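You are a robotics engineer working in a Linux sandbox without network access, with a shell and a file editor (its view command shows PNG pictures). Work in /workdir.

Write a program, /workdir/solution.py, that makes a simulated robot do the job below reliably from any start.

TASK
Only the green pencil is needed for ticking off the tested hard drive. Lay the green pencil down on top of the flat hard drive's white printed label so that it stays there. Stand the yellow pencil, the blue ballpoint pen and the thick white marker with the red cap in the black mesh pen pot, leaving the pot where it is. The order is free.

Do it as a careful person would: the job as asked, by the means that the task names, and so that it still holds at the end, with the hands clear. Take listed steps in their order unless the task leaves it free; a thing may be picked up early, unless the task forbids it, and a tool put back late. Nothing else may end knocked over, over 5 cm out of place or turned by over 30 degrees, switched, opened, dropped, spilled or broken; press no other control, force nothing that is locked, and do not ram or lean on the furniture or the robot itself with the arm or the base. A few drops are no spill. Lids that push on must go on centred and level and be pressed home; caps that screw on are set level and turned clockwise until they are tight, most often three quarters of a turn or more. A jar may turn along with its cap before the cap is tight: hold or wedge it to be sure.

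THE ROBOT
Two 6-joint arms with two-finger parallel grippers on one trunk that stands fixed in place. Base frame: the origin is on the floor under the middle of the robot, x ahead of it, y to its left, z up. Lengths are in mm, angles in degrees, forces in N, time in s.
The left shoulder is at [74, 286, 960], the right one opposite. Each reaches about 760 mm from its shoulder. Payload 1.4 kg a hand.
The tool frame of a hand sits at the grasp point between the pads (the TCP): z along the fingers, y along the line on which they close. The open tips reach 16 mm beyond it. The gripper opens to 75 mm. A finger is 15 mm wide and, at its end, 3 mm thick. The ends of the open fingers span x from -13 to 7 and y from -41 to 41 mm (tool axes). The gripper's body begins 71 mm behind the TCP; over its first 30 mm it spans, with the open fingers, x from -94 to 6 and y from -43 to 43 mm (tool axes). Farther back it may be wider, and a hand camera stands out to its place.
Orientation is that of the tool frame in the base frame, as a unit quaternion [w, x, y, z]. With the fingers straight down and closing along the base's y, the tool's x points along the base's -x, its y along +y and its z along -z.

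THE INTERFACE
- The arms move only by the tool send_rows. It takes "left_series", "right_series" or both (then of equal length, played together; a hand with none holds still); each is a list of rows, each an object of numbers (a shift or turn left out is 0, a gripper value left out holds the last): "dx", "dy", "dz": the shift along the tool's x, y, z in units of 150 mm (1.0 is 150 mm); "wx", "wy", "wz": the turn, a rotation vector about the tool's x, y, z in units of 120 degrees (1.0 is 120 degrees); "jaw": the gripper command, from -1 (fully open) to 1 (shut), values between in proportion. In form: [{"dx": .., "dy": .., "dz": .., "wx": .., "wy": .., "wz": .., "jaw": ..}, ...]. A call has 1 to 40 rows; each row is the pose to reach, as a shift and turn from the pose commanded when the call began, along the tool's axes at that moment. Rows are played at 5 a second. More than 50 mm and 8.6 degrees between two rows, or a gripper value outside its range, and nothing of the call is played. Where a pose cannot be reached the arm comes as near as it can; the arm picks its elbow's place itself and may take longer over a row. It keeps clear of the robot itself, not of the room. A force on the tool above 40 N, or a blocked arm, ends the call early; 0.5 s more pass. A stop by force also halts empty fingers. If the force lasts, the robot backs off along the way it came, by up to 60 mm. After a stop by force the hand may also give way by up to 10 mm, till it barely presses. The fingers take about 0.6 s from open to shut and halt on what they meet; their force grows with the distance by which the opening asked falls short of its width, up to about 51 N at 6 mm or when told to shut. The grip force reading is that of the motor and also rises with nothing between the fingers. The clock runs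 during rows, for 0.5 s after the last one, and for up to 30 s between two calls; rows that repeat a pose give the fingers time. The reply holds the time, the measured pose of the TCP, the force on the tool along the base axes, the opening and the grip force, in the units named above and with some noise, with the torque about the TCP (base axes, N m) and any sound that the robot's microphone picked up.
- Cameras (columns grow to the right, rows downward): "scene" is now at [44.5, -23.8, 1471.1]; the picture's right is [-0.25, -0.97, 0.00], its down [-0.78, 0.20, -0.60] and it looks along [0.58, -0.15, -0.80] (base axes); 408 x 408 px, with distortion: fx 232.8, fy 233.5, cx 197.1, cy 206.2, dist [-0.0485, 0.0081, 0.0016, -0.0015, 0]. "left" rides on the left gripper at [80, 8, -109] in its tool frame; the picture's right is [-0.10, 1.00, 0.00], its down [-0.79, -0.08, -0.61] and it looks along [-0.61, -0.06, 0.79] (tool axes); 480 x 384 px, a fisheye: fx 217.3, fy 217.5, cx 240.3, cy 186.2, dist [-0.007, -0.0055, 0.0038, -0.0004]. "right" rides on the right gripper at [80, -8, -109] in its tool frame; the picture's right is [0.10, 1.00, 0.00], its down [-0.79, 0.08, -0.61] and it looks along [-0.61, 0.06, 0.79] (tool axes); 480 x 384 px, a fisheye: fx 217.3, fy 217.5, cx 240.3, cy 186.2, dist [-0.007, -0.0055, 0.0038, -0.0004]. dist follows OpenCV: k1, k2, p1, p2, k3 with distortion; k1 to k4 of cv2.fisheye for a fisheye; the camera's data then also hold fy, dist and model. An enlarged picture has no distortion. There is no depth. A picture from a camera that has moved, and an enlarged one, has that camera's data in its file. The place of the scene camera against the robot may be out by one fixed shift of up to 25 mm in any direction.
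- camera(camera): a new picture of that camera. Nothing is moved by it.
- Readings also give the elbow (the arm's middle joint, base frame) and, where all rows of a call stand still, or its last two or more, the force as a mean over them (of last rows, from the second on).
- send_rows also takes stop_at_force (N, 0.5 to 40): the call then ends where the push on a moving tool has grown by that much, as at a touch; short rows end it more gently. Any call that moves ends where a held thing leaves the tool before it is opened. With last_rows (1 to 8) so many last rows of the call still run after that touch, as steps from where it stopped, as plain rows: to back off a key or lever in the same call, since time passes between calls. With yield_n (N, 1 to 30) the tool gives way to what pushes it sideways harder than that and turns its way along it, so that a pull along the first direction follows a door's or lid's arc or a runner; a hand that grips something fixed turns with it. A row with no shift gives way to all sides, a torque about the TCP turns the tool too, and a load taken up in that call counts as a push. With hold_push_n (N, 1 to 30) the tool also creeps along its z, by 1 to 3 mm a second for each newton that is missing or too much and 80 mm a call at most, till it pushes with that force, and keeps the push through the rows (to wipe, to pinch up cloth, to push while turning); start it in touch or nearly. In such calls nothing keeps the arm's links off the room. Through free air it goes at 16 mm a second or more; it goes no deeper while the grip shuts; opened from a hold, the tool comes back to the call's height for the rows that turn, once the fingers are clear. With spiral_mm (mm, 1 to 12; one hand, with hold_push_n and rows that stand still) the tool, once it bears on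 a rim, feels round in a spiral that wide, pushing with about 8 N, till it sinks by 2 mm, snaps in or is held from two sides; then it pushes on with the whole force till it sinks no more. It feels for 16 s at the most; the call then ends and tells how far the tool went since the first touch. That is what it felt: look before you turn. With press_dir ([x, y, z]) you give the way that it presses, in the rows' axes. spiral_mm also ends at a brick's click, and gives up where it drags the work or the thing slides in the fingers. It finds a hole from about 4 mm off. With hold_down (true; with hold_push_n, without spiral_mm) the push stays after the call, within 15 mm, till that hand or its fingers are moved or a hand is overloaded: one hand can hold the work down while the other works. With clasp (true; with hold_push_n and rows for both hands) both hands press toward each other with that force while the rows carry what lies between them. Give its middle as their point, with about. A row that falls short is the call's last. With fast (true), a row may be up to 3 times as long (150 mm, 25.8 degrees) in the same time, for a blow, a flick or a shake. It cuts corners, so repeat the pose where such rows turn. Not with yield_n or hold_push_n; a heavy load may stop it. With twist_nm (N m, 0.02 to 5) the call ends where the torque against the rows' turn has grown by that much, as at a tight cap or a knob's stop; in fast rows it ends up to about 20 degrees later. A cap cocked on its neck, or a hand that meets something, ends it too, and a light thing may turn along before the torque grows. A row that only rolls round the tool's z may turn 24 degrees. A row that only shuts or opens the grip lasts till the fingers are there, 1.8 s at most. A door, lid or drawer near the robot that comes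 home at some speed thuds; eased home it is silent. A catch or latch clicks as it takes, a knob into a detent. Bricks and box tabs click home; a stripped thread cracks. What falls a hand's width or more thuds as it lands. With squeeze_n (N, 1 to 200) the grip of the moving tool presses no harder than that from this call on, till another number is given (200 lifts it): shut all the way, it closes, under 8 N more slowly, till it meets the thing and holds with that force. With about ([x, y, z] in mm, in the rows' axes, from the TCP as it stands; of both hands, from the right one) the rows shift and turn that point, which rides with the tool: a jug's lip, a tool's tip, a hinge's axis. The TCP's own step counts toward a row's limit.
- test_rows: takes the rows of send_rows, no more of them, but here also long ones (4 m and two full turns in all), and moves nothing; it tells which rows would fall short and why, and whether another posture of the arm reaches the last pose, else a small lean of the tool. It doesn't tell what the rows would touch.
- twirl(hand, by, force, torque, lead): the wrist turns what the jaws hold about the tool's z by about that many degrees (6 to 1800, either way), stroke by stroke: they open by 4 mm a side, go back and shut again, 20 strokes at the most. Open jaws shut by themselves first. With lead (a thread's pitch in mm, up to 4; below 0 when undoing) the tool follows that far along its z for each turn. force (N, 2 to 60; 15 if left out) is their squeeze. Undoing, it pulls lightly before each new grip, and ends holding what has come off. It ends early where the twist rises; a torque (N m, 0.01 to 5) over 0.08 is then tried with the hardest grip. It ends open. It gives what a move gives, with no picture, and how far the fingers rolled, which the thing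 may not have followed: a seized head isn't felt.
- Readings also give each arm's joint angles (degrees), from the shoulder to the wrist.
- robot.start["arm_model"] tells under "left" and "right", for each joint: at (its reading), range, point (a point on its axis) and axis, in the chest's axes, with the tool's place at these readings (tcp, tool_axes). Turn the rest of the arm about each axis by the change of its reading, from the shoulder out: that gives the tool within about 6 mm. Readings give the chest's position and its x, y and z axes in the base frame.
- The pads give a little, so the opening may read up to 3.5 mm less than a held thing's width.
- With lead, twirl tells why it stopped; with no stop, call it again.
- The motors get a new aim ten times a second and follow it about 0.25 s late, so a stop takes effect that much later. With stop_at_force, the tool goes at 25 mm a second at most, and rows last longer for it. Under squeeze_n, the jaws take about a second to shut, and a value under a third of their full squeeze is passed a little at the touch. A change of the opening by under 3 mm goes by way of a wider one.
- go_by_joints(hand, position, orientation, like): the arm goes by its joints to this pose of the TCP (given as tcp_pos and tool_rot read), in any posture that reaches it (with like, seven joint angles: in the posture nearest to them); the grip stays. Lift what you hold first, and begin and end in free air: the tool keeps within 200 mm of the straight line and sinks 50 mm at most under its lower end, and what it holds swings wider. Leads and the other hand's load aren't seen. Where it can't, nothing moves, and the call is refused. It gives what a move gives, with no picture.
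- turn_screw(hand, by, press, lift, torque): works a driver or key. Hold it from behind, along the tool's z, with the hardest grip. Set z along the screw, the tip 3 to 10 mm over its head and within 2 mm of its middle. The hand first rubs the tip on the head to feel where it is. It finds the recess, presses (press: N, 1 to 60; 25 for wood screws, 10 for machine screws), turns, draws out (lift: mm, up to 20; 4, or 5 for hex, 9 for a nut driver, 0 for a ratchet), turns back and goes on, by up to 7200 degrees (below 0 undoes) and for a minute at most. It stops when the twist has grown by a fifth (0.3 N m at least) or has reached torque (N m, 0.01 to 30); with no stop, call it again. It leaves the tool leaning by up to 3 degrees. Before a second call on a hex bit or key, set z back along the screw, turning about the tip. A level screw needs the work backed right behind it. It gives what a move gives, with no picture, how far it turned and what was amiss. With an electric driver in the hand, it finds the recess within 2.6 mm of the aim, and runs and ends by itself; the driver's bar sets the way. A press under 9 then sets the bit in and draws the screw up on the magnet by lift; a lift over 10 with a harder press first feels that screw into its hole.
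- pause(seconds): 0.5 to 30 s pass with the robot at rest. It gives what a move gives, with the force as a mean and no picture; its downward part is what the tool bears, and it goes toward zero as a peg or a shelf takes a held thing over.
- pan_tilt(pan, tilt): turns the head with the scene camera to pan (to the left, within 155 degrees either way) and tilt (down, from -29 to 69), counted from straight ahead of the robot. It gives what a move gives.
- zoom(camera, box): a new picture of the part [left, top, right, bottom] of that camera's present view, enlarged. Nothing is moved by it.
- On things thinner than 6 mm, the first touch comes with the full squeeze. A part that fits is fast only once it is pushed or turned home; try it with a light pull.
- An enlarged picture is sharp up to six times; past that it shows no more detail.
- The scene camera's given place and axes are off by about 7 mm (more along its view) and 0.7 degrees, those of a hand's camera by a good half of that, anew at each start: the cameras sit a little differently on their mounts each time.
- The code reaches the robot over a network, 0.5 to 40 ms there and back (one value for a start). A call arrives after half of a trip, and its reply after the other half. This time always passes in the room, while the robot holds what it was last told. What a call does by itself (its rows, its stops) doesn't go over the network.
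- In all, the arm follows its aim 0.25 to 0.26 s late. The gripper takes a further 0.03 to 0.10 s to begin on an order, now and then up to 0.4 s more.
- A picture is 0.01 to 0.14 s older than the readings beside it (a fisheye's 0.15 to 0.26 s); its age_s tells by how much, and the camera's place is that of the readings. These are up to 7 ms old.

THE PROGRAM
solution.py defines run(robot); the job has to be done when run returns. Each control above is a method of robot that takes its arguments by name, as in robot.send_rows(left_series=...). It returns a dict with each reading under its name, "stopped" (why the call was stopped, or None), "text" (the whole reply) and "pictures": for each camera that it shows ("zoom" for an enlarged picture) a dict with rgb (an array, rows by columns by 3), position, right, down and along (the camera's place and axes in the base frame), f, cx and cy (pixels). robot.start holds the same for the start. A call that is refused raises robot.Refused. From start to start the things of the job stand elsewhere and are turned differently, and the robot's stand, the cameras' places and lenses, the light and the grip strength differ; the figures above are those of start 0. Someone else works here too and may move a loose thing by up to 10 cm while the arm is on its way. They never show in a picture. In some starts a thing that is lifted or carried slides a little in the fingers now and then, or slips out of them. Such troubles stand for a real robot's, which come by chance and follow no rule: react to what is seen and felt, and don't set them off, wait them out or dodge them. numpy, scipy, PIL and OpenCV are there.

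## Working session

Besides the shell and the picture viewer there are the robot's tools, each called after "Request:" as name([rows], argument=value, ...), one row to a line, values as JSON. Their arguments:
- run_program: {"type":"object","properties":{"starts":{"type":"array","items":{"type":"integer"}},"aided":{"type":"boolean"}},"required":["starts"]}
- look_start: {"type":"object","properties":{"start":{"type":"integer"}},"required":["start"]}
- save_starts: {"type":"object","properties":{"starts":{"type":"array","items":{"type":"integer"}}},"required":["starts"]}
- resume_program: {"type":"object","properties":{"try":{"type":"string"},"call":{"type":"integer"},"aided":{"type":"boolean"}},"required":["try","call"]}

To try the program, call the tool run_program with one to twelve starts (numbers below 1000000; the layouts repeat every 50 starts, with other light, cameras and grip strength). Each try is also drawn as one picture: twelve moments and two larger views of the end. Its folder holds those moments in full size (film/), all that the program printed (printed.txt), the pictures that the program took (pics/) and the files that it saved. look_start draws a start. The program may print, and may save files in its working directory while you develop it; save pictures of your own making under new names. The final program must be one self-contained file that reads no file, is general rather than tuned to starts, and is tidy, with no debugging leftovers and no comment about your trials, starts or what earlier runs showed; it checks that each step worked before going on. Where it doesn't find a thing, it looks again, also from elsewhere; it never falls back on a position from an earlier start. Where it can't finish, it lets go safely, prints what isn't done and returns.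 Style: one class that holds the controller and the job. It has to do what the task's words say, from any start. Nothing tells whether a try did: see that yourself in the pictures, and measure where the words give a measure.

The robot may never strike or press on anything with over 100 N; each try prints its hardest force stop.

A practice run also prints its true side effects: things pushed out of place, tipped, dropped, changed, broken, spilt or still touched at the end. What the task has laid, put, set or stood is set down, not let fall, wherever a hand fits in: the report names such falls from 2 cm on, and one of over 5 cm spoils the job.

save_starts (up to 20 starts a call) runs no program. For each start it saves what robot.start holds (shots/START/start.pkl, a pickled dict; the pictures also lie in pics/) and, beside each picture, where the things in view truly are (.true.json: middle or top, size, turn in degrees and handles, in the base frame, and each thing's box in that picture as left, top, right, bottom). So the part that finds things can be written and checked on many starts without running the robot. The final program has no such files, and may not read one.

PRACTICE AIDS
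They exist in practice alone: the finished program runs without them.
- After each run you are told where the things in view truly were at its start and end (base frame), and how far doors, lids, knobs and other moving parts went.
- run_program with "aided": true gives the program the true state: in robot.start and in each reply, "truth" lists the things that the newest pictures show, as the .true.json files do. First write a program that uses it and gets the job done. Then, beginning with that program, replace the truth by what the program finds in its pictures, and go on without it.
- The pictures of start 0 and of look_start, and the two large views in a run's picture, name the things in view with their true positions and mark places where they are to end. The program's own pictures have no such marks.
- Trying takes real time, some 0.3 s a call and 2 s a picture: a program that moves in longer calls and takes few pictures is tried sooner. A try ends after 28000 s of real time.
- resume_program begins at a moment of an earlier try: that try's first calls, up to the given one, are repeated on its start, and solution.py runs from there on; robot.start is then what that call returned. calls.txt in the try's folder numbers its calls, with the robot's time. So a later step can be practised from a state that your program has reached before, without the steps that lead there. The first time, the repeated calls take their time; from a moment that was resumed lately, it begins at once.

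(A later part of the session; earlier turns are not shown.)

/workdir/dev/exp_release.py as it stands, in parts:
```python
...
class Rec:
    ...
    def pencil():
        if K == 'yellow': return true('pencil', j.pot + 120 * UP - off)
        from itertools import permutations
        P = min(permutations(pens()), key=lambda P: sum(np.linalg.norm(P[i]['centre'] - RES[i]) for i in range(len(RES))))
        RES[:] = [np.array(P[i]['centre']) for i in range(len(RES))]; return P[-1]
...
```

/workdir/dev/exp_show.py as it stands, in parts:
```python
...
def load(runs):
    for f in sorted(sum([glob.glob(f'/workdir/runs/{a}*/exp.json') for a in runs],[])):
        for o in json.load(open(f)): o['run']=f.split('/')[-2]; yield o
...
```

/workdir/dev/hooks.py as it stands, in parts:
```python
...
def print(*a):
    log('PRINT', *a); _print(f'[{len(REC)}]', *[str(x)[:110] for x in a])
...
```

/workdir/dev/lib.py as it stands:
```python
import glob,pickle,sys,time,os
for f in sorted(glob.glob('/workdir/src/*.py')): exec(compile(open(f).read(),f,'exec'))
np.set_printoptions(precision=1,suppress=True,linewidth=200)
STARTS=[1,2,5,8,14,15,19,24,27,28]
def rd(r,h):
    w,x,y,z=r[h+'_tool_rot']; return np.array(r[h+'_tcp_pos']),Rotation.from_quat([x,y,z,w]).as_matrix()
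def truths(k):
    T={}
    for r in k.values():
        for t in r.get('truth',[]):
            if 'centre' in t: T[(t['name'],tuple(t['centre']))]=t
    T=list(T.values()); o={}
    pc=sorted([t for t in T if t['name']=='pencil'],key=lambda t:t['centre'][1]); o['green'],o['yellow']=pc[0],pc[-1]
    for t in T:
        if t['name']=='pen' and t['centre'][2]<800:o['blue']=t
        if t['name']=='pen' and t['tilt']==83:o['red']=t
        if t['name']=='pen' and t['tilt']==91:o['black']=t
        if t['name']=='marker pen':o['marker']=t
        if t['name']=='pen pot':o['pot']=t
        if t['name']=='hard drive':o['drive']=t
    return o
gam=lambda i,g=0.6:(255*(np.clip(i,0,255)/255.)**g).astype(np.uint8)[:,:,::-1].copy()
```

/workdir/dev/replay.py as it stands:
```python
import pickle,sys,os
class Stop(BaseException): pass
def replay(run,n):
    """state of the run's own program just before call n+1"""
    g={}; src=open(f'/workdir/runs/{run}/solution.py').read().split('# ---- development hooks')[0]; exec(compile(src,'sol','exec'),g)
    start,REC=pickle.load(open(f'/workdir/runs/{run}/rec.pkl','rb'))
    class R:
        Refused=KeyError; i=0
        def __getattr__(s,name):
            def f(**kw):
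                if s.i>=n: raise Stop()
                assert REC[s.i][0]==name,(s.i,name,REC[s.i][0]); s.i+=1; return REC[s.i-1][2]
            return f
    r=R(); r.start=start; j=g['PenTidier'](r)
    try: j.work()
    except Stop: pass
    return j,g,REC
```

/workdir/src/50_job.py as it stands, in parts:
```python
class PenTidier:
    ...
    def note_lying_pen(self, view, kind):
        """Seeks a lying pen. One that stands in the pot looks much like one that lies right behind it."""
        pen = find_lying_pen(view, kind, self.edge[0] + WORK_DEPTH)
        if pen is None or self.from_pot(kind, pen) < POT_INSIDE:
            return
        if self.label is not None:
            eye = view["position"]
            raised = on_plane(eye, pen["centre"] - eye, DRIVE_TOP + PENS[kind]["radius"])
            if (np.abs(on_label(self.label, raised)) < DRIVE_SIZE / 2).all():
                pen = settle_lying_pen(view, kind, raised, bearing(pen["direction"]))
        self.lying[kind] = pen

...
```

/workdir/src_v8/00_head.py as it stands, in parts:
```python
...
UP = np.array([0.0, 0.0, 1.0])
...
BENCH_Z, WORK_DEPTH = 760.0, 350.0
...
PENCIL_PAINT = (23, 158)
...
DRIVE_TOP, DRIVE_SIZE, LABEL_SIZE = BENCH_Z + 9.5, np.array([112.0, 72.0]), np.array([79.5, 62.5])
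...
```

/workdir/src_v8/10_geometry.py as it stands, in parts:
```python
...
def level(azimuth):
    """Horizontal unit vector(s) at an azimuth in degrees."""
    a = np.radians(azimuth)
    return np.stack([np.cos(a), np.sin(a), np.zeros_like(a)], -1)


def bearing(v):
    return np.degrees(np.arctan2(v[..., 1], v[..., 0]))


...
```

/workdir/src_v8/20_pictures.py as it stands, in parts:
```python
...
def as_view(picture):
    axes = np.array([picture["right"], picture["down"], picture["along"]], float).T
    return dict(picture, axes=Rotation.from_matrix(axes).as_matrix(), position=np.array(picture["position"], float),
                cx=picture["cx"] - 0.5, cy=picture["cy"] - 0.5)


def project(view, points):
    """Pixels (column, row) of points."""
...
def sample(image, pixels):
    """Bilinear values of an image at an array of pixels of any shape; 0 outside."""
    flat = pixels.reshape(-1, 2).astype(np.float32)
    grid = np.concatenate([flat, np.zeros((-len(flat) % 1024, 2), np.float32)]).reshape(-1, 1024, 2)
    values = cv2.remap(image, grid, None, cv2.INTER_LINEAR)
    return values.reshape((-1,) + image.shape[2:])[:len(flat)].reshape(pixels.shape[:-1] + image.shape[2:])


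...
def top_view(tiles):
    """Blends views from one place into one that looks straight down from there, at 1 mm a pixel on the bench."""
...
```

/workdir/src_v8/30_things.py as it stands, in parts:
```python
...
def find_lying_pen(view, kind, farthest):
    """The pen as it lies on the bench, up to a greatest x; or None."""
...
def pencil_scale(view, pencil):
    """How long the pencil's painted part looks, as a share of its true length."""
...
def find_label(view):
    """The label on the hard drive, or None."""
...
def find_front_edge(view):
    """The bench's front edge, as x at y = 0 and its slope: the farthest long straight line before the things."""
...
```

```bash
cd /workdir; grep -n "survey\|PLAN\|PRINT\|label\|lying\|touch" runs/048_start434/log.txt | head -70; cat src/00_head.py; cat src/10_geometry.py src/40_grips.py
```

```text
3:[16] survey lift -19 pot [561.8  97.6 760. ] label 0.61 {'blue': 0.85, 'marker': 0.95, 'yellow': 0.82, 'green': 0.74} 8s
9:[28] PLAN blue left 1 pitch -45.0 restage skew 15 14s
13:[31]   lying blue [585.7 -14.9 769. ]
14:[46] touch [ 1.4 -1.6 -6.4] [-0.3 -0.6 -0. ] F [-3.2, 2.0, 2.9] lag 11.6
17:[64] touch [-0.3 -0.1 -2.4] [-0.4 -0.1 -0. ] F [-1.4, -0.3, 2.3] lag 7.3
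18:[79] survey lift -19 pot [561.8  97.6 760. ] label 0.56 {'blue': 0.9, 'marker': 0.94, 'yellow': 0.82, 'green': 0.74} 5s
19:[79] PLAN blue left -1 pitch 0.0  skew 0 4s
23:[82]   lying blue [495.2 273.6 765. ]
24:[95] touch [-2.  -0.7 -6.3] [ 0.1  0.5 -0.2] F [-0.6, 0.3, 2.6] lag 7.1
34:[134] touch [  0.5   1.9 -15.9] [-0.2 -0.8  0.2] F [-3.1, 1.4, 2.8] lag 9.7
36:[150] survey lift -19 pot [561.8  97.6 760. ] label 0.56 {'marker': 0.94, 'yellow': 0.82, 'green': 0.74} 4s
42:[162] PLAN marker left -1 pitch 0.0  skew 0 2s
45:[165]   lying marker [565.8 297.1 769. ]
46:[184] touch [ 4.2  0.4 -5.1] [ 0.2 -1.4 -0.2] F [-0.2, 0.5, 2.3] lag 10.1
53:[218] touch [  1.3   0.6 -10.9] [-0.1 -0.4  0.1] F [-0.5, 0.3, 0.7] lag 2.8
55:[234] survey lift -19 pot [561.8  97.6 760. ] label 0.56 {'yellow': 0.82, 'green': 0.74} 6s
61:[246] PLAN yellow right -1 pitch -20.0 restage skew 0 7s
65:[249]   lying yellow [465.2  -4.6 763.8]
66:[263] touch [ 0.2  1.7 -8.2] [ 0.1 -0.1 -0.1] F [-0.1, -0.3, 2.4] lag 9.1
69:[282] touch [ 1.   1.6 -7.4] [ 0.2 -0.   0.3] F [-2.1, -0.8, 2.7] lag 8.8
70:[297] survey lift -19 pot [561.8  97.6 760. ] label 0.56 {'yellow': 0.85, 'green': 0.74} 4s
71:[297] PLAN yellow right 1 pitch 0.0  skew 0 3s
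75:[300]   lying yellow [494.8 -72.7 763.8]
76:[320] touch [  5.1   3.1 -10.6] [ 0.3 -1.7  0.2] F [-1.9, -1.9, 1.9] lag 9.1
81:[323] PRINT Trying again: the right hand has lost the yellow pencil
82:[340] survey lift -19 pot [561.8  97.6 760. ] label 0.56 {'yellow': 0.72, 'green': 0.74} 4s
88:[352] PLAN yellow right -1 pitch 20.0  skew 0 1s
92:[355]   lying yellow [599.7 -38.5 763.8]
93:[370] touch [ 4.   2.  -7.4] [ 0.5 -0.9 -0.1] F [-2.0, -1.3, 2.5] lag 9.6
102:[406] touch [  1.1   1.4 -10.6] [ 0.4 -1.   0.1] F [0.4, 0.1, 2.5] lag 9.5
104:[422] survey lift -19 pot [561.8  97.6 760. ] label 0.56 {'green': 0.74} 4s
110:[434] PLAN green right -1 pitch -38.0  skew 0 1s
114:[437]   lying green [ 469.6 -284.   763.8]
115:[450] touch [-0.2 -0.7 -6. ] [-0.   0.1 -0.1] F [0.9, 0.7, 3.4] lag 7.0
118:[455]   seen label 0.09 [-2.  -0.3  0. ] 0.43
119:[470] touch [ 5.4  1.4 -6.8] [ 0.3 -1.1  0.2] F [-0.2, -0.1, 1.7] lag 9.7
120:[485] survey lift -19 pot [561.8  97.6 760. ] label 0.49 {'green': 0.85} 5s
121:[485] NO PLAN green
125:[487]   lying green [ 663.1 -142.6  767.8]
126:[488] NO PLAN green
127:[488] PRINT Trying again: no way to reach the green pencil
128:[504] survey lift -19 pot [561.8  97.6 760. ] label 0.48 {'green': 0.85} 4s
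129:[504] NO PLAN green
133:[506]   lying green [ 663.2 -142.6  767.8]
134:[507] NO PLAN green
135:[507] PRINT Trying again: no way to reach the green pencil
136:[523] survey lift -19 pot [561.8  97.6 760. ] label 0.48 {'green': 0.85} 3s
137:[523] NO PLAN green
141:[525]   lying green [ 663.2 -142.7  767.8]
142:[526] NO PLAN green
143:[526] PRINT Trying again: no way to reach the green pencil
144:[542] survey lift -19 pot [561.8  97.6 760. ] label 0.49 {'green': 0.85} 4s
145:[542] NO PLAN green
149:[544]   lying green [ 663.2 -142.6  767.8]
150:[545] NO PLAN green
151:[545] PRINT Trying again: no way to reach the green pencil
152:[561] survey lift -19 pot [561.8  97.6 760. ] label 0.48 {'green': 0.85} 4s
153:[561] NO PLAN green
157:[563]   lying green [ 663.2 -142.6  767.8]
158:[564] NO PLAN green
159:[564] PRINT Trying again: no way to reach the green pencil
160:[580] survey lift -19 pot [561.8  97.6 760. ] label 0.49 {'green': 0.85} 3s
161:[580] NO PLAN green
165:[582]   lying green [ 663.2 -142.6  767.8]
166:[583] NO PLAN green
167:[583] PRINT Trying again: no way to reach the green pencil
168:[599] survey lift -19 pot [561.8  97.6 760. ] label 0.48 {'green': 0.85} 3s
169:[599] NO PLAN green
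173:[601]   lying green [ 663.  -142.6  767.8]
174:[602] NO PLAN green
"""Stands three pens in the mesh pot and lays the green pencil on the hard drive's label."""

from collections import Counter
from contextlib import suppress
from functools import cache
from itertools import product

import cv2
import numpy as np
from scipy import ndimage
from scipy.optimize import least_squares
from scipy.spatial import cKDTree
from scipy.spatial.transform import Rotation

UP = np.array([0.0, 0.0, 1.0])

# The arms. Joints: base turn, shoulder, elbow, wrist pitch, wrist yaw, roll.
ARM_BASE = {"left": np.array([60.0, 300.0, 960.0]), "right": np.array([60.0, -300.0, 960.0])}
SHOULDER, UPPER_ARM, FOREARM, WRIST_LINK, LONGEST_SPAN = 20.0, 264.0, 252.2, 74.0, 507.0
FOREARM_BEND = np.radians(13.76)
WRIST_TO_TCP = np.array([44.0, 0.0, 166.3])
JOINT_RANGE = np.array([[-140, 140], [-88, 118], [30, 175], [-88, 88], [-88, 88], [-118, 118]], float)
ARM_BALLS = np.array([45, 35, 42, 35, 35, 35, 45.0])
NEAREST_X = 260.0
OTHER = {"left": "right", "right": "left"}

# The bench, as deep as the arms can work on it, and the map: a top view of it at 1 mm a pixel.
BENCH_Z, WORK_DEPTH = 760.0, 350.0
MAP_CORNER, MAP_SIZE = np.array([280.0, -600.0]), (650, 1220)
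FIELD_OF_VIEW = 60.0
GRAZING = 2.6

# The hand, in tool axes. A finger's outline is given as (z, least x, greatest x, thickness).
TIP_CORNER = np.array([5.5, 1.8, 16.0])
FINGER = np.array([[16, -10, 6, 3], [0, -16, 7, 7], [-20, -30, 7, 13], [-40, -52, 7, 20], [-62, -92, 7, 28]], float)
CAMERA_AT = np.array([80.0, 0.0, -109.0])
FULL_OPENING, SQUEEZE = 75.0, 25.0
LAYING_ROLLS = (0, -5, 5, -10, 10, -15, 15)

# The pens: length, radius, where they are gripped to be stood up, and their coloured parts as
# (from, to, radius, colour, weight), the main part first. Places count from the rear end.
PENCIL_PAINT = (23, 158)
PENCIL_ENDS = [(0, 10.5, 3.8, "light", 0.15), (0, 10.5, 3.8, "red", 0.1), (158, 167, 2.5, "light", 0.05)]
PENS = {
    "marker": dict(name="white marker", length=135, radius=9.0, grips=(17, 118), parts=[
        (88, 135, 9.5, "red", 0.45), (8, 86, 9.0, "white", 0.4), (0, 8, 9.0, "red", 0.15)]),
    "blue": dict(name="blue ballpoint pen", length=142, radius=5.0, grips=(14, 115), parts=[
        (9, 92, 5.0, "blue", 0.75), (94, 130, 4.8, "outline", 0.2), (1, 8, 2.2, "light", 0.05)]),
    "yellow": dict(name="yellow pencil", length=172, radius=3.8, grips=(15, 147), parts=[
        (*PENCIL_PAINT, 3.8, "yellow", 0.7), *PENCIL_ENDS]),
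    "green": dict(name="green pencil", length=172, radius=3.8, parts=[
        (*PENCIL_PAINT, 3.8, "green", 0.7), *PENCIL_ENDS]),
    "red": dict(name="red ballpoint pen", length=142, radius=5.0, parts=[(9, 92, 5.0, "red", 1.0)]),
    "black": dict(name="black ballpoint pen", length=142, radius=5.0, parts=[
        (10, 124, 5.0, "outline", 0.45), (10, 124, 5.0, "dark", 0.45), (1, 8, 2.2, "light", 0.1)]),
}

# The pot and the drive.
POT_FLOOR, POT_RIM, POT_INSIDE, POT_OUTSIDE = BENCH_Z + 4, BENCH_Z + 98, 37.0, 41.0
POT_RINGS = ((39.5, BENCH_Z + 95), (40.5, BENCH_Z + 6))
SLOT_LEVELS, SLANT = np.linspace(0.14, 1.45, 9)[:, None], 0.6
DRIVE_TOP, DRIVE_SIZE, LABEL_SIZE = BENCH_Z + 9.5, np.array([112.0, 72.0]), np.array([79.5, 62.5])

# The job: these go into the pot, the one that is gripped highest last. The pens that are in it get a wider berth.
FOR_THE_POT = ("blue", "marker", "yellow")
JOB, TRIES_IN_A_ROW = (*FOR_THE_POT, "green"), 5
BERTH = {"red": 4.0, "black": 5.0}

# ---------------------------------------------------------------- geometry


def unit(v):
    v = np.asarray(v, float)
    return v / np.maximum(np.linalg.norm(v, axis=-1, keepdims=True), 1e-9)


def level(azimuth):
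    """Horizontal unit vector(s) at an azimuth in degrees."""
    a = np.radians(azimuth)
    return np.stack([np.cos(a), np.sin(a), np.zeros_like(a)], -1)


def bearing(v):
    return np.degrees(np.arctan2(v[..., 1], v[..., 0]))


def turn(rotvec):
    """Rotation matrix (or matrices) of a rotation vector in degrees."""
    return Rotation.from_rotvec(np.asarray(rotvec, float), degrees=True).as_matrix()


def rotvec(matrix):
    return Rotation.from_matrix(matrix).as_rotvec(degrees=True)


def apply(matrix, v):
    return np.einsum("...ij,...j->...i", matrix, v)


def tool_axes(azimuth, tilt):
    """Tool whose fingers lean from straight down toward an azimuth, with the camera on the other side."""
    t = np.radians(tilt)[..., None]
    z = np.sin(t) * level(azimuth) - np.cos(t) * UP
    x = -np.cos(t) * level(azimuth) - np.sin(t) * UP
    return np.stack([x, np.cross(z, x), z], -1)


def combinations(*values):
    """All combinations of the given values, as one flat array for each."""
    return [g.ravel() for g in np.meshgrid(*[np.asarray(v, float) for v in values], indexing="ij")]


def forward(hand, q):
    """TCP, tool axes and (elbow, wrist pitch joint, wrist centre, wrist yaw axis) for joint angles q."""
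    a = np.radians(q)[..., None]
    out = level(q[..., 0])

    def pitched(angle):
        return np.cos(angle) * out - np.sin(angle) * UP

    fore = a[..., 1, :] + a[..., 2, :] - np.pi / 2
    pitch = fore + a[..., 3, :]
    elbow = ARM_BASE[hand] + SHOULDER * out + UPPER_ARM * pitched(a[..., 1, :] - np.pi / 2)
    knuckle = elbow + FOREARM * pitched(fore - FOREARM_BEND)
    wrist = knuckle + WRIST_LINK * pitched(pitch)
    z = np.cos(a[..., 4, :]) * pitched(pitch) + np.sin(a[..., 4, :]) * np.cross(UP, out)
    yaw_axis = pitched(pitch + np.pi / 2)
    x = np.cos(a[..., 5, :]) * yaw_axis + np.sin(a[..., 5, :]) * np.cross(z, yaw_axis)
    axes = np.stack([x, np.cross(z, x), z], -1)
    return wrist + apply(axes, WRIST_TO_TCP), axes, (elbow, knuckle, wrist, yaw_axis)


def inverse(hand, tcp, axes):
    """Joint angles for a pose, and the degrees left to the nearest joint limit (below 0: out of reach)."""
    x, z = axes[..., 0], axes[..., 2]
    wrist = tcp - apply(axes, WRIST_TO_TCP) - ARM_BASE[hand]
    out = level(bearing(wrist))
    pitch = np.arctan2(-z[..., 2], (z * out).sum(-1))
    pitch = pitch + 2 * np.pi * (pitch < -np.pi / 2)
    ahead = (wrist * out).sum(-1) - SHOULDER - WRIST_LINK * np.cos(pitch)
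    above = wrist[..., 2] + WRIST_LINK * np.sin(pitch)
    span = np.hypot(ahead, above)

    def corner(a, b, opposite):
        return np.arccos(np.clip((a * a + b * b - opposite * opposite) / (2 * a * b), -1, 1))

    shoulder = np.arctan2(ahead, above) - corner(UPPER_ARM, span, FOREARM)
    elbow = np.pi - corner(UPPER_ARM, FOREARM, span) + FOREARM_BEND
    yaw_axis = -np.sin(pitch)[..., None] * out - np.cos(pitch)[..., None] * UP
    yaw = np.arcsin(np.clip((z * np.cross(UP, out)).sum(-1), -1, 1))
    roll = np.arctan2((x * np.cross(z, yaw_axis)).sum(-1), (x * yaw_axis).sum(-1))
    q = np.degrees(np.stack([np.radians(bearing(wrist)), shoulder, elbow,
                             pitch - shoulder - elbow + np.pi / 2, yaw, roll], -1))
    return q, np.minimum(q - JOINT_RANGE[:, 0], JOINT_RANGE[:, 1] - q).min(-1)


def within_reach(hand, tcp, axes):
    """The pose, drawn back as far as it takes to keep the elbow bent: a straight arm reads friction as great force."""
    q = inverse(hand, tcp, axes)[0]
    reached, _, (_, knuckle, _, _) = forward(hand, q)
    span = np.linalg.norm(knuckle + tcp - reached - ARM_BASE[hand] - SHOULDER * level(q[0]))
    return tcp - max(span - LONGEST_SPAN, 0) * level(q[0]), axes


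# ---------------------------------------------------------------- the hand and its grips
# A grip is a dict of hand, kind, cost, the opening to come with, and the pen's centre and direction in tool axes.


def hand_balls(opening, grip=None):
    """The hand, with the pen in it, as rows of (x, y, z, radius) in tool axes."""
    balls = [[x, y, -86, 18] for x in (-78, -44, -10) for y in (-28, 0, 28)]
    balls += [[-44, 0, -118, 32], [-44, 0, -145, 32], [15, 0, -125, 14], [48, 0, -120, 14], [*CAMERA_AT, 22]]
    for z in (13, 6, -2, -12, -24, -38, -54):
        low, high, thick = (np.interp(-z, -FINGER[:, 0], FINGER[:, k]) for k in (1, 2, 3))
        balls += [[x, side * (opening + thick) / 2, z, thick / 2]
                  for x in np.linspace(low + thick / 2, high - thick / 2, 3) for side in (-1, 1)]
    if grip is not None:
        balls += [[*point, PENS[grip["kind"]]["radius"]] for point in pen_axis(grip["kind"], grip, 9)]
    return np.array(balls)


def grips(kind, stations, skews=(0,)):
    """Grips of a lying pen with the fingertips on the ground; stations are (place, end that faces the camera). With a
    skew, the fingers come down turned by that much, and the pen swings into line as they shut."""
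    pen, pitches = PENS[kind], (-45, -38, -30, -20, -10, 0, 10, 20, 29, 37)
    for skew, hand, (station, end), pitch in product(skews, OTHER, stations, pitches):
        sin, cos = np.sin(np.radians(pitch)), np.cos(np.radians(pitch))
        x = -2 - 5 * np.clip(pitch / 15, -1, 1)
        corner = FINGER[0, 1] if pitch > 0 else FINGER[0, 2]
        point = np.array([x, 0, FINGER[0, 0] - (pen["radius"] - (x - corner) * sin) / cos])
        direction = end * np.array([cos, 0, sin])
        yield dict(hand=hand, kind=kind, point=point, end=end, skew=skew, cost=(pitch / 25) ** 2 + abs(skew) / 4,
                   opening=2 * pen["radius"] + 16 + abs(skew) / 2.5, direction=direction,
                   centre=point + (pen["length"] / 2 - station) * direction)


def sagging(grip):
    """Points, in tool axes, that the gripped pen would pass if it sagged between the fingers."""
    arms = pen_axis(grip["kind"], grip, 25) - grip["point"]
    drops = np.linalg.norm(arms, axis=1, keepdims=True) * UP
    return np.concatenate([grip["point"] + np.cos(a) * arms + np.sin(a) * drops for a in np.radians([20, 40])])


def swung(pen, grip, angle):
    """A lying pen's pose once it has swung about the place where it is gripped."""
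    arm, direction = (grip["centre"] - grip["point"]) @ grip["direction"], turn(angle * UP) @ pen["direction"]
    return dict(centre=pen["centre"] + arm * (direction - pen["direction"]), direction=direction)


def holding_poses(grip, centres, directions, fingers):
    """Tool poses that bring the gripped pen to the given poses, with the fingers pointing the given way."""
    def frame(first, second):
        second = unit(second - (second * first).sum(-1, keepdims=True) * first)
        return np.stack([first, second, np.cross(first, second)], -1)

    axes = frame(directions, fingers) @ frame(grip["direction"], UP).T
    return centres - apply(axes, grip["centre"]), axes


def shortfall(room, wanted, least):
    """A cost that is 0 with the wanted room, 1 with the least, and endless below that."""
    return np.where(room < least, np.inf, ((wanted - room).clip(0) / (wanted - least)) ** 2)


def pot_slots(kinds, others, front, breadth):
    """The best ways for the first of these pens to stand in the pot such that the rest find room too: offsets on the
    floor and at the rim, and costs. Others are (offsets at the SLOT_LEVELS, radius). The marker stands by itself and
    needs the most room for the fingers, so it is best at the front. The thin pens lean over till they meet the rim.
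    The round one would roll along it unless its foot is near the middle; the long pencil's foot would slide if it
    leant that much. They go in on a SLANT, which is a share of their lean."""
    radius, upright = PENS[kinds[0]]["radius"], kinds[0] == "marker"
    room = POT_INSIDE - radius
    if upright:
        angle, foot = combinations(np.arange(0, 360, 8), (0, 8, 14, 19))
        top = rest = foot + 2
        cost = 4 * (0.6 - level(angle)[:, :2] @ front).clip(0) ** 3
    else:
        angle, foot, top = combinations(np.arange(0, 360, 6), np.arange(3, 19, 3), room - np.array([6, 8, 10]))
        rest = np.full(len(top), room)
        cost = ((room - top) / 7) ** 2 + 2 * shortfall(top - foot, 16, 7.5)
        cost += 12 * (foot / (room - foot)) ** 2 if kinds[0] == "blue" else ((foot - 17) / 4) ** 2
    foot, top, rest = (offset[:, None] * level(angle)[:, :2] for offset in (foot, top, rest))
    way_in, let_go, resting = (foot[:, None] + SLOT_LEVELS * lean[:, None]
                               for lean in (SLANT * (top - foot), top - foot, rest - foot))
    for line, other_radius in others:
        for own in (way_in, let_go, resting):
            gap = np.linalg.norm(own - line, axis=-1).min(-1) - radius - other_radius
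            cost = cost + (1 + 0.8 * radius) * ((11 - gap).clip(0) / 11) ** 2 + 10 * (-gap).clip(0)
    best = np.argsort(cost)[:breadth]
    if kinds[1:]:
        cost[best] += [pot_slots(kinds[1:], [*others, (resting[i], radius)], front, 3)[2].min() for i in best]
    return foot[best], top[best], cost[best]


def distance_to(obstacles, points):
    """Distance from points to the nearest obstacle, given as (tree of points, radius), up to about 100 mm."""
    return np.min([tree.query(points, distance_upper_bound=radius + 100)[0] - radius for tree, radius in obstacles],
                  axis=0).clip(max=100)


def screened(eyes, points, centres, radii):
    """For each eye, the share of the points that balls hide from it."""
    rays, offsets = points - eyes[..., None, :], centres - eyes[..., None, :]
    along = (unit(rays) @ np.swapaxes(offsets, -1, -2)).clip(0)
    in_line = (offsets ** 2).sum(-1)[..., None, :] - along ** 2 < radii ** 2
    return (in_line & (along < np.linalg.norm(rays, axis=-1, keepdims=True))).any(-1).mean(-1)


def between(start, goal, share):
    """The pose a share of the straight way from one pose to another."""
    return start[0] + share * (goal[0] - start[0]), turn(share * rotvec(goal[1] @ start[1].T)) @ start[1]
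```

```bash
cd /workdir; cat > dev/t_434.py <<'E'
exec(open('dev/replay.py').read())
import numpy as np, cv2
np.set_printoptions(precision=1,suppress=True)
out=[]
for n in (424,486):
    j,g,REC=replay('048_start434',n)
    print(n,j.label,j.lying['green'], g['on_label'](j.label,j.lying['green']['centre']))
    v=j.map; im=(255*(np.clip(v['rgb'],0,255)/255.)**.7).astype(np.uint8)[:,:,::-1].copy()
    c=g['project'](v,j.label['centre']).astype(int)
    im=cv2.resize(im,None,fx=3,fy=3,interpolation=cv2.INTER_CUBIC)
    L=j.label
    cs=np.array([L['centre']+a*g['LABEL_SIZE'][0]/2*g['level'](L['heading'])+b*g['LABEL_SIZE'][1]/2*g['level'](L['heading']+90) for a,b in((1,1),(1,-1),(-1,-1),(-1,1))])
    cv2.polylines(im,[(g['project'](v,cs)*3+1).astype(np.int32)],True,(255,0,255),1)
    for q in g['project'](v,g['pen_axis']('green',j.lying['green'],12)): cv2.circle(im,tuple((q*3+1).astype(int).tolist()),2,(0,255,255),-1)
    if n==424: c0=c
    out.append(im[c0[1]*3-350:c0[1]*3+350,c0[0]*3-350:c0[0]*3+350])
cv2.imwrite('/tmp/a.png',np.hstack(out))
E
python3 dev/t_434.py
```

```text
Trying again: the right hand has lost the yellow pencil
424 {'centre': array([ 654.3, -143.4,  769.5]), 'heading': np.float64(100.22975999999998), 'score': np.float32(0.5591654)} {'centre': array([ 469.6, -284. ,  763.8]), 'direction': array([ 0.2, -1. ,  0. ]), 'score': np.float64(0.7408150508999823), 'parts': array([0.9, 0.6, 0.2, 0.4], dtype=float32)} [-105.6  206.7]
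Trying again: the right hand has lost the yellow pencil
486 {'centre': array([853.7, -10.6, 769.5]), 'heading': np.float64(-0.24480000000000002), 'score': np.float32(0.4855675)} {'centre': array([ 666.7, -143.5,  763.8]), 'direction': array([1. , 0.1, 0. ]), 'score': np.float64(0.8538188576698302), 'parts': array([0.9, 1. , 0.3, 0.9], dtype=float32)} [-186.4 -133.6]sol:1378: RuntimeWarning: invalid value encountered in scalar subtract
```

View /tmp/a.png

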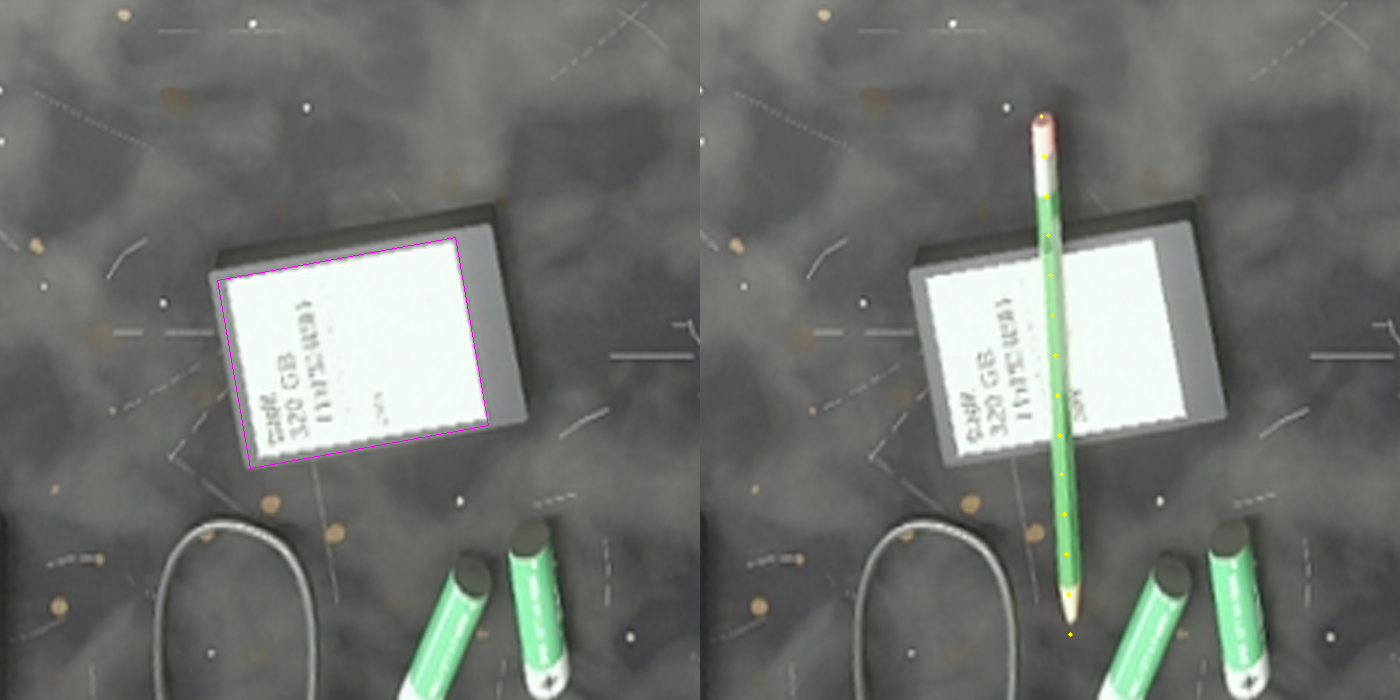

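```bash
cd /workdir; cat > dev/t_434b.py <<'E'
exec(open('dev/replay.py').read())
import numpy as np, cv2, pickle
j,g,REC=replay('048_start434',486)
v=j.map; im=(255*(np.clip(v['rgb'],0,255)/255.)**.7).astype(np.uint8)[:,:,::-1].copy()
cv2.imwrite('/tmp/b.png',im[::-1,::-1])
pickle.dump({k:x for k,x in v.items() if k!='colours'},open('/tmp/map434.pkl','wb'))
E
python3 dev/t_434b.py
```

```text
Trying again: the right hand has lost the yellow pencilsol:1378: RuntimeWarning: invalid value encountered in scalar subtract
```

View /tmp/b.png

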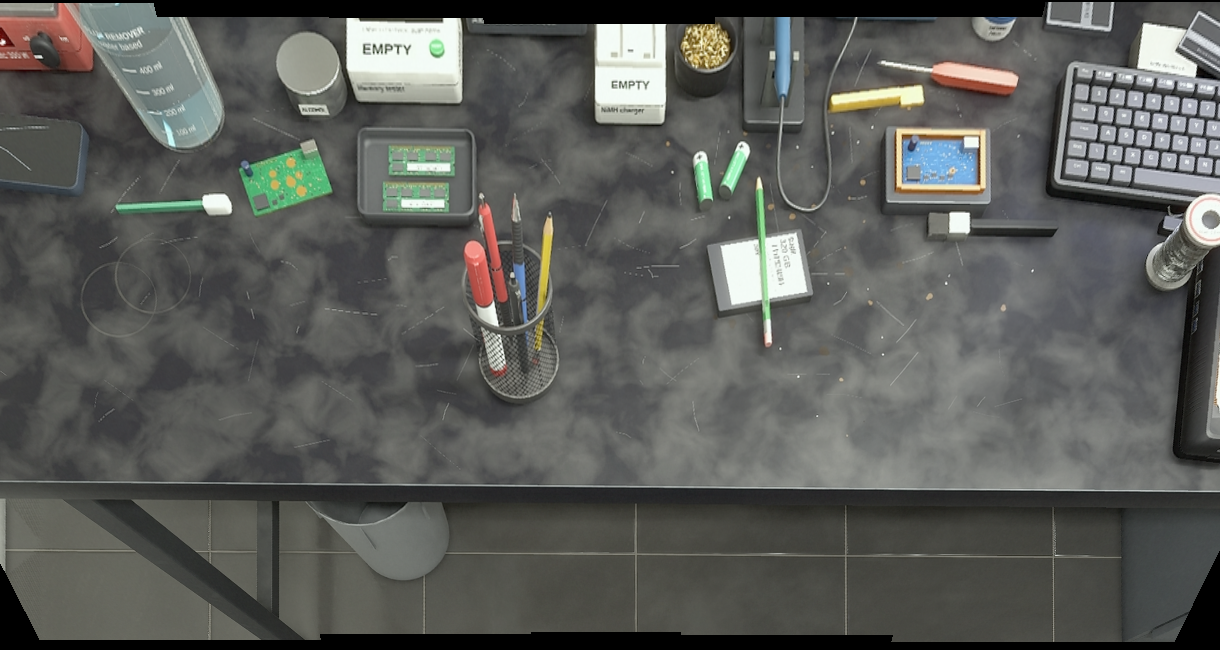

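```bash
cd /workdir; for d in runs/04[0-8]_* runs/03[5-9]_*; do [ -f $d/log.txt ] || continue; a=$(grep -m1 survey $d/log.txt | sed -E 's/.*lift (-?[0-9]+) .*label ([0-9.]+|None).*/\1 \2/'); b=$(grep survey $d/log.txt | tail -1 | sed -E 's/.*label ([0-9.]+|None).*/\1/'); echo -n "$(basename $d | sed 's/start//'): $a $b | "; done; echo
```

```text
040_250: 11 0.91 0.61 | 040_252: -8 0.88 0.58 | 040_253: -5 0.92 0.66 | 040_257: 2 0.88 0.64 | 040_261: -11 0.96 0.65 | 040_268: 12 0.94 0.69 | 040_276: -13 0.69 0.53 | 040_282: 6 0.86 0.62 | 040_283: -8 0.91 0.63 | 040_284: 4 0.96 0.81 | 040_288: -3 0.92 0.64 | 040_289: 2 0.95 0.72 | 041_250: -4 0.94 0.61 | 042_300: 3 0.91 0.61 | 042_305: -18 0.81 0.63 | 042_313: -8 0.92 0.76 | 042_321: -1 0.88 0.58 | 042_326: 5 0.97 0.69 | 042_330: -16 0.89 0.72 | 042_331: -0 0.91 0.63 | 042_332: -6 0.93 0.59 | 042_334: -13 0.7 0.54 | 042_335: -2 0.87 0.59 | 042_336: -4 0.92 0.69 | 042_337: 1 0.91 0.62 | 043_350: 5 0.91 0.62 | 043_357: 0 0.82 0.66 | 043_363: -5 0.91 0.74 | 043_369: -3 0.7 0.56 | 043_372: -5 0.92 0.62 | 043_376: -10 0.92 0.75 | 043_381: -5 0.93 0.65 | 043_382: -4 0.94 0.69 | 043_384: 2 0.91 0.75 | 043_385: 3 0.89 0.64 | 043_387: -0 0.93 0.62 | 043_389: 0 0.95 0.76 | 046_372: -15 0.94 0.66 | 047_313: -9 0.92 0.75 | 048_400: -3 0.86 0.65 | 048_402: -4 0.86 0.57 | 048_409: -6 0.91 0.6 | 048_411: 3 0.86 0.66 | 048_412: -7 0.92 0.6 | 048_417: -7 0.96 0.69 | 048_420: 0 0.93 0.72 | 048_425: -2 0.94 0.75 | 048_428: -2 0.89 0.63 | 048_433: -13 0.9 0.66 | 048_434: -19 0.61 0.48 | 
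```

```bash
cd /workdir; cat > dev/t_scale2.py <<'E'
exec(open('dev/lib.py').read())
def first_map(run):
    start,REC=pickle.load(open(f'/workdir/runs/{run}/rec.pkl','rb'))
    i=[k for k,r in enumerate(REC) if r[0]=='camera'][0]; tiles=[]
    for n,kw,r in REC[i+1:]:
        if n!='zoom' or kw['camera']!='scene': break
        tiles.append(as_view(r['pictures']['zoom']))
    return top_view(tiles)
if __name__=='__main__':
  out=[]
  for run in sys.argv[1:]:
    m=first_map(run); e=find_front_edge(m)
    ps={k:find_lying_pen(m,k,e[0]+WORK_DEPTH) for k in('yellow','green')}
    print(run,{k:round(pencil_scale(m,p),3) for k,p in ps.items()}, {k:(p['centre'],round(bearing(p['direction']))) for k,p in ps.items()})
    for k,p in ps.items():
        a,b=np.meshgrid(np.arange(-100,100,.2),np.arange(-8,8,.2))
        pts=p['centre']+3.3*UP+a[...,None]*p['direction']+b[...,None]*np.cross(UP,p['direction'])
        im=gam(sample(m['rgb'],project(m,pts)),.8)
        for s in PENCIL_PAINT: im[:15,int((s-86+100)*5)]=(255,0,255)
        out.append(im)
  cv2.imwrite('/tmp/a.png',np.vstack(out))
E
python3 dev/t_scale2.py 048_start434 042_start334 043_start369 040_start276 043_start384
```

```text
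048_start434 {'yellow': np.float64(1.027), 'green': np.float64(1.036)} {'yellow': (array([476. ,  -6.9, 763.8]), 78), 'green': (array([ 480.6, -289.7,  763.8]), -78)}
042_start334 {'yellow': np.float64(1.024), 'green': np.float64(1.018)} {'yellow': (array([468.7, -26.7, 763.8]), 79), 'green': (array([ 476.6, -312.7,  763.8]), -77)}
043_start369 {'yellow': np.float64(1.006), 'green': np.float64(1.004)} {'yellow': (array([346. , 167.3, 763.8]), -98), 'green': (array([ 386.2, -230.9,  763.8]), 131)}
040_start276 {'yellow': np.float64(1.013), 'green': np.float64(1.029)} {'yellow': (array([429.8,  12.7, 763.8]), -82), 'green': (array([ 491.7, -350.5,  763.8]), -5)}
043_start384 {'yellow': np.float64(0.998), 'green': np.float64(0.996)} {'yellow': (array([459.4, -10.8, 763.8]), 79), 'green': (array([ 466.5, -297.2,  763.8]), -77)}
```

View /tmp/a.png

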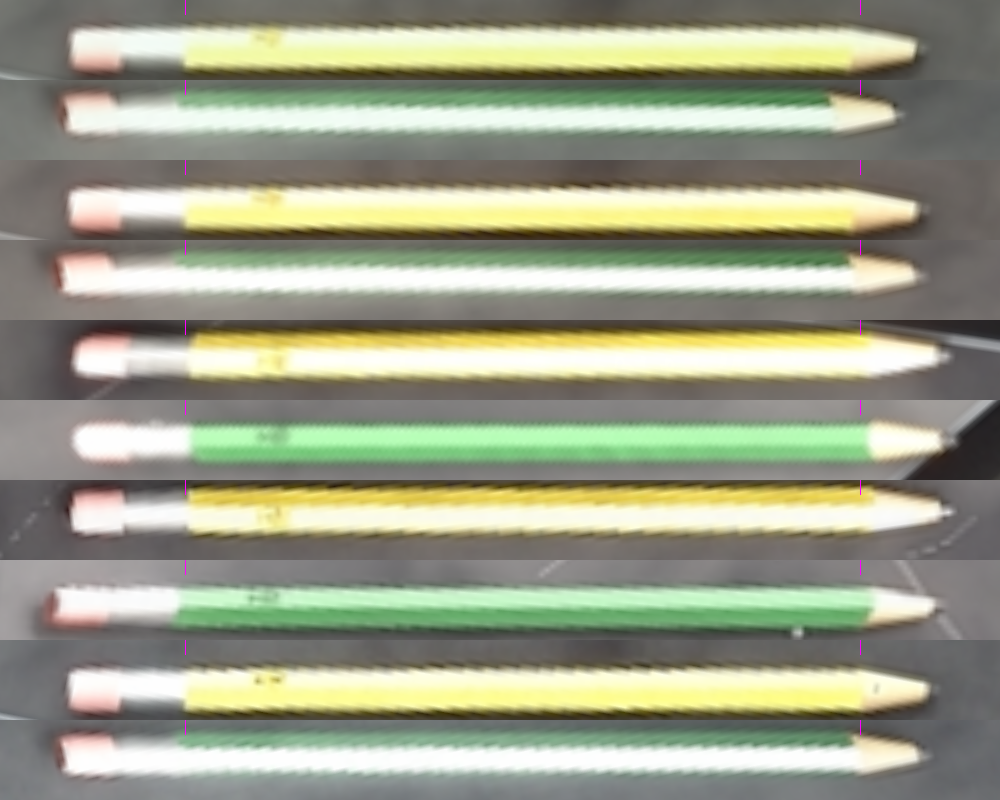

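```bash
cd /workdir; cat > dev/t_scale3.py <<'E'
exec(open('dev/t_scale2.py').read().split("if __name__")[0])
os.makedirs('/tmp/maps',exist_ok=True)
for d in sorted(glob.glob('runs/0[3-4]*')):
    run=os.path.basename(d)
    if not os.path.exists(d+'/rec.pkl') or os.path.exists(f'/tmp/maps/{run}.pkl') or run[:3] in('041','044','045','046','047') or run<'033': continue
    try:
        m=first_map(run); e=find_front_edge(m)
        ps={k:find_lying_pen(m,k,e[0]+WORK_DEPTH) for k in('yellow','green','marker')}; L=find_label(m)
        m.pop('colours'); m['rgb']=m['rgb'].astype(np.float16)
        pickle.dump((m,ps,L,e),open(f'/tmp/maps/{run}.pkl','wb'))
    except Exception as x: print(run,x)
E
time python3 dev/t_scale3.py; ls /tmp/maps | wc -l; ls runs | cut -c1-3 | uniq -c | tr '\n' ' '
```

```text
47
      1 002       1 004       2 005       2 006      10 007       1 008       1 009       4 010       6 011       1 012       8 013      12 014      12 015      12 016      12 017       1 018       1 019       1 020       1 021       2 022       2 023       3 024       8 025       6 026       2 027       4 028      12 029      10 030       1 031       4 032       1 033       1 034       1 035       1 036       1 037       1 038       1 039      12 040       1 041      12 042      12 043       1 044       1 045       1 046       1 047      12 048 
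real	2m28.204s
user	2m42.568s
sys	0m6.922s
```

```bash
cd /workdir; cat > dev/t_scale4.py <<'E'
exec(open('dev/lib.py').read())
def paint_scale(view, kind, pencil):
    along = np.arange(-80, 90, 0.1)
    across = np.cross(UP, pencil["direction"]) * np.linspace(-3, 3, 9)[:, None, None]
    strip = pencil["centre"] + 1.5*UP + along[:, None] * pencil["direction"] + across
    rgb=sample(view["rgb"], project(view, strip))
    r, g, b = np.moveaxis(rgb,-1,0)
    paint = ((g - r if kind == "green" else 2*g - b - r)/(g+20)).mean(0)
    slope = ndimage.gaussian_filter1d(paint, 8, order=1)
    ends=[]
    for station,sign in zip(PENCIL_PAINT,(1,-1)):
        near=np.abs(along-(station-86))<9
        ends.append(along[near][(sign*slope[near]).argmax()])
    return (ends[1] - ends[0]) / (PENCIL_PAINT[1] - PENCIL_PAINT[0])
def label_scale(view,L):
    o=[]
    for k in (0,1):
        u=level(L['heading']+90*k); w=level(L['heading']+90+90*k); e=[]
        for s in(-1,1):
            t=np.arange(-5,5,.1); pts=L['centre']+(s*(LABEL_SIZE[k]/2+t))[:,None]*u+np.linspace(-.4,.4,30)[:,None,None]*LABEL_SIZE[1-k]*w
            p=np.median(sample(view['rgb'],project(view,pts)).min(-1),0)
            sl=-ndimage.gaussian_filter1d(p,6,order=1); e.append(LABEL_SIZE[k]/2+t[sl.argmax()])
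        o.append(sum(e)/LABEL_SIZE[k])
    return o
R=[]
for f in sorted(glob.glob('/tmp/maps/*.pkl')):
    m,ps,L,e=pickle.load(open(f,'rb')); m['rgb']=m['rgb'].astype(np.float32)
    r=[pencil_scale(m,ps[k]) for k in('yellow','green')]+[paint_scale(m,k,ps[k]) for k in('yellow','green')]+label_scale(m,L)
    R.append(r); print(f[-16:-4],' '.join(f'{x:.3f}' for x in r), round(float(L['score']),2))
R=np.array(R); med=np.median(R,1,keepdims=True); np.set_printoptions(precision=4); print((R-med).mean(0),(R-med).std(0), med.mean(), med.std())
E
python3 dev/t_scale4.py
```

```text
040_start250 1.010 1.005 1.004 1.003 1.011 0.997 0.94
040_start252 1.017 1.010 1.020 1.007 1.019 0.995 0.9
040_start253 1.004 1.011 1.006 1.011 1.009 1.005 0.93
040_start257 0.991 1.003 0.993 1.001 1.001 0.992 0.88
040_start261 1.015 1.012 1.019 1.012 1.024 1.008 0.94
040_start268 1.033 0.977 0.989 0.982 0.991 1.045 0.93
040_start276 1.013 1.029 1.015 1.027 1.033 1.074 0.6
040_start282 1.017 0.966 1.017 1.008 1.018 1.018 0.9
040_start283 0.992 0.992 0.999 0.991 1.006 0.990 0.93
040_start284 0.997 0.994 0.993 0.984 0.999 0.994 0.96
040_start288 1.022 0.989 0.987 0.989 0.994 0.987 0.92
040_start289 1.003 0.997 1.002 0.997 1.000 1.056 0.95
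042_start300 0.992 0.997 0.998 0.996 1.005 0.989 0.92
042_start305 1.056 1.009 1.013 1.007 1.016 1.002 0.89
042_start313 1.016 1.012 1.021 1.013 1.018 1.013 0.9
042_start321 0.993 1.009 0.996 1.004 1.015 1.000 0.87
042_start326 0.996 0.987 0.998 0.984 1.004 0.992 0.97
042_start330 1.030 1.024 0.929 1.025 1.047 1.027 0.66
042_start331 1.002 1.000 0.992 0.998 1.009 0.989 0.91
042_start332 1.014 1.005 1.013 0.997 1.004 1.003 0.93
042_start334 1.024 1.018 0.994 0.999 0.997 0.979 0.85
042_start335 1.009 0.997 1.015 1.012 1.020 1.005 0.86
042_start336 1.017 0.996 1.019 1.018 1.023 1.019 0.89
042_start337 1.001 0.996 1.002 0.995 0.999 0.992 0.91
043_start350 0.991 0.992 1.058 0.990 0.997 0.984 0.9
043_start357 0.982 1.016 1.028 1.016 1.026 1.010 0.8
043_start363 1.010 1.006 1.018 1.004 1.006 0.995 0.91
043_start369 1.006 1.004 1.010 1.006 1.010 1.120 0.69
043_start372 0.985 1.030 1.025 1.015 1.028 1.021 0.89
043_start376 1.015 1.019 1.016 1.016 1.025 1.008 0.85
043_start381 1.007 1.008 1.005 1.005 1.013 1.002 0.93
043_start382 1.000 1.011 1.009 1.008 1.021 1.019 0.93
043_start384 0.998 0.996 1.006 0.999 1.010 1.002 0.9
043_start385 0.995 0.997 0.999 0.993 0.999 0.990 0.88
043_start387 1.001 1.000 1.007 0.999 1.008 0.997 0.92
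043_start389 1.006 0.994 0.998 0.994 1.000 1.056 0.95
048_start400 1.027 0.985 0.981 0.984 0.994 0.974 0.89
048_start402 1.025 0.989 0.993 0.989 1.000 0.992 0.88
048_start409 1.010 1.009 1.013 1.007 1.015 1.005 0.91
048_start411 0.973 1.017 1.019 1.013 1.019 1.014 0.87
048_start412 1.016 1.007 1.013 1.007 1.014 1.006 0.93
048_start417 1.010 1.012 1.014 1.015 1.033 1.016 0.91
048_start420 1.005 0.993 1.057 0.990 1.003 0.987 0.94
048_start425 1.001 1.005 1.004 1.004 1.015 1.000 0.94
048_start428 1.005 1.000 1.004 0.997 1.003 0.986 0.9
048_start433 1.031 1.011 1.036 1.012 1.011 1.069 0.88
048_start434 1.027 1.036 0.990 0.968 0.982 0.976 0.85
[ 0.0035 -0.0012  0.0023 -0.0029  0.0056  0.0036] [0.0178 0.0119 0.0198 0.004  0.0054 0.0243] 1.0048361889943396 0.010602588909439555
```

```bash
cd /workdir; cat > dev/t_scale5.py <<'E'
exec(open('dev/t_scale4.py').read().split('R=[]')[0])
def ps2(view, pencil, weights, win=8, wid=3, sg=8, norm=False):
    along = np.arange(-80, 90, 0.1)
    across = np.cross(UP, pencil["direction"]) * np.linspace(-wid, wid, 9)[:, None, None]
    strip = pencil["centre"] + 1.5*UP + along[:, None] * pencil["direction"] + across
    rgb=sample(view["rgb"], project(view, strip))
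    paint = ((rgb@weights)/((rgb[...,1]+20) if norm else 1)).mean(0)
    slope = ndimage.gaussian_filter1d(paint, sg, order=1)
    ends=[]
    for station,sign in zip(PENCIL_PAINT,(1,-1)):
        near=np.abs(along-(station-86))<win
        ends.append(along[near][(sign*slope[near]).argmax()])
    return (ends[1] - ends[0]) / (PENCIL_PAINT[1] - PENCIL_PAINT[0])
D=[]
for f in sorted(glob.glob('/tmp/maps/*.pkl')):
    m,ps,L,e=pickle.load(open(f,'rb')); m['rgb']=m['rgb'].astype(np.float32); D.append((m,ps,L))
ref=np.array([(paint_scale(m,'green',ps['green'])+label_scale(m,L)[0]-.008)/2 for m,ps,L in D])
for kind,ws in (('yellow',[(-1,2,-1),(0,1,-1),(1,1,-2),(1,0,-1)]),('green',[(-1,1,0),(-1,2,-1)])):
  for w in ws:
    for norm in (False,True):
      for wid in (2,3):
        e=np.array([ps2(m,ps[kind],np.array(w,float),wid=wid,norm=norm) for m,ps,L in D])-ref
        print(kind,w,norm,wid,f'{e.mean():.4f} {e.std():.4f} {np.abs(e).max():.3f}')
E
python3 dev/t_scale5.py
```

```text
yellow (-1, 2, -1) False 2 0.0069 0.0224 0.091
yellow (-1, 2, -1) False 3 0.0048 0.0169 0.066
yellow (-1, 2, -1) True 2 0.0055 0.0209 0.092
yellow (-1, 2, -1) True 3 0.0071 0.0143 0.068
yellow (0, 1, -1) False 2 0.0044 0.0188 0.093
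yellow (0, 1, -1) False 3 0.0042 0.0149 0.060
yellow (0, 1, -1) True 2 0.0011 0.0211 0.093
yellow (0, 1, -1) True 3 0.0028 0.0117 0.050
yellow (1, 1, -2) False 2 0.0030 0.0173 0.093
yellow (1, 1, -2) False 3 0.0039 0.0172 0.083
yellow (1, 1, -2) True 2 0.0009 0.0216 0.093
yellow (1, 1, -2) True 3 0.0031 0.0118 0.050
yellow (1, 0, -1) False 2 0.0015 0.0275 0.093
yellow (1, 0, -1) False 3 0.0024 0.0155 0.083
yellow (1, 0, -1) True 2 0.0012 0.0254 0.094
yellow (1, 0, -1) True 3 0.0039 0.0096 0.026
green (-1, 1, 0) False 2 0.0019 0.0031 0.010
green (-1, 1, 0) False 3 0.0015 0.0028 0.008
green (-1, 1, 0) True 2 0.0005 0.0028 0.007
green (-1, 1, 0) True 3 -0.0002 0.0025 0.007
green (-1, 2, -1) False 2 0.0026 0.0181 0.089
green (-1, 2, -1) False 3 0.0031 0.0131 0.089
green (-1, 2, -1) True 2 -0.0005 0.0175 0.092
green (-1, 2, -1) True 3 0.0002 0.0029 0.007
```

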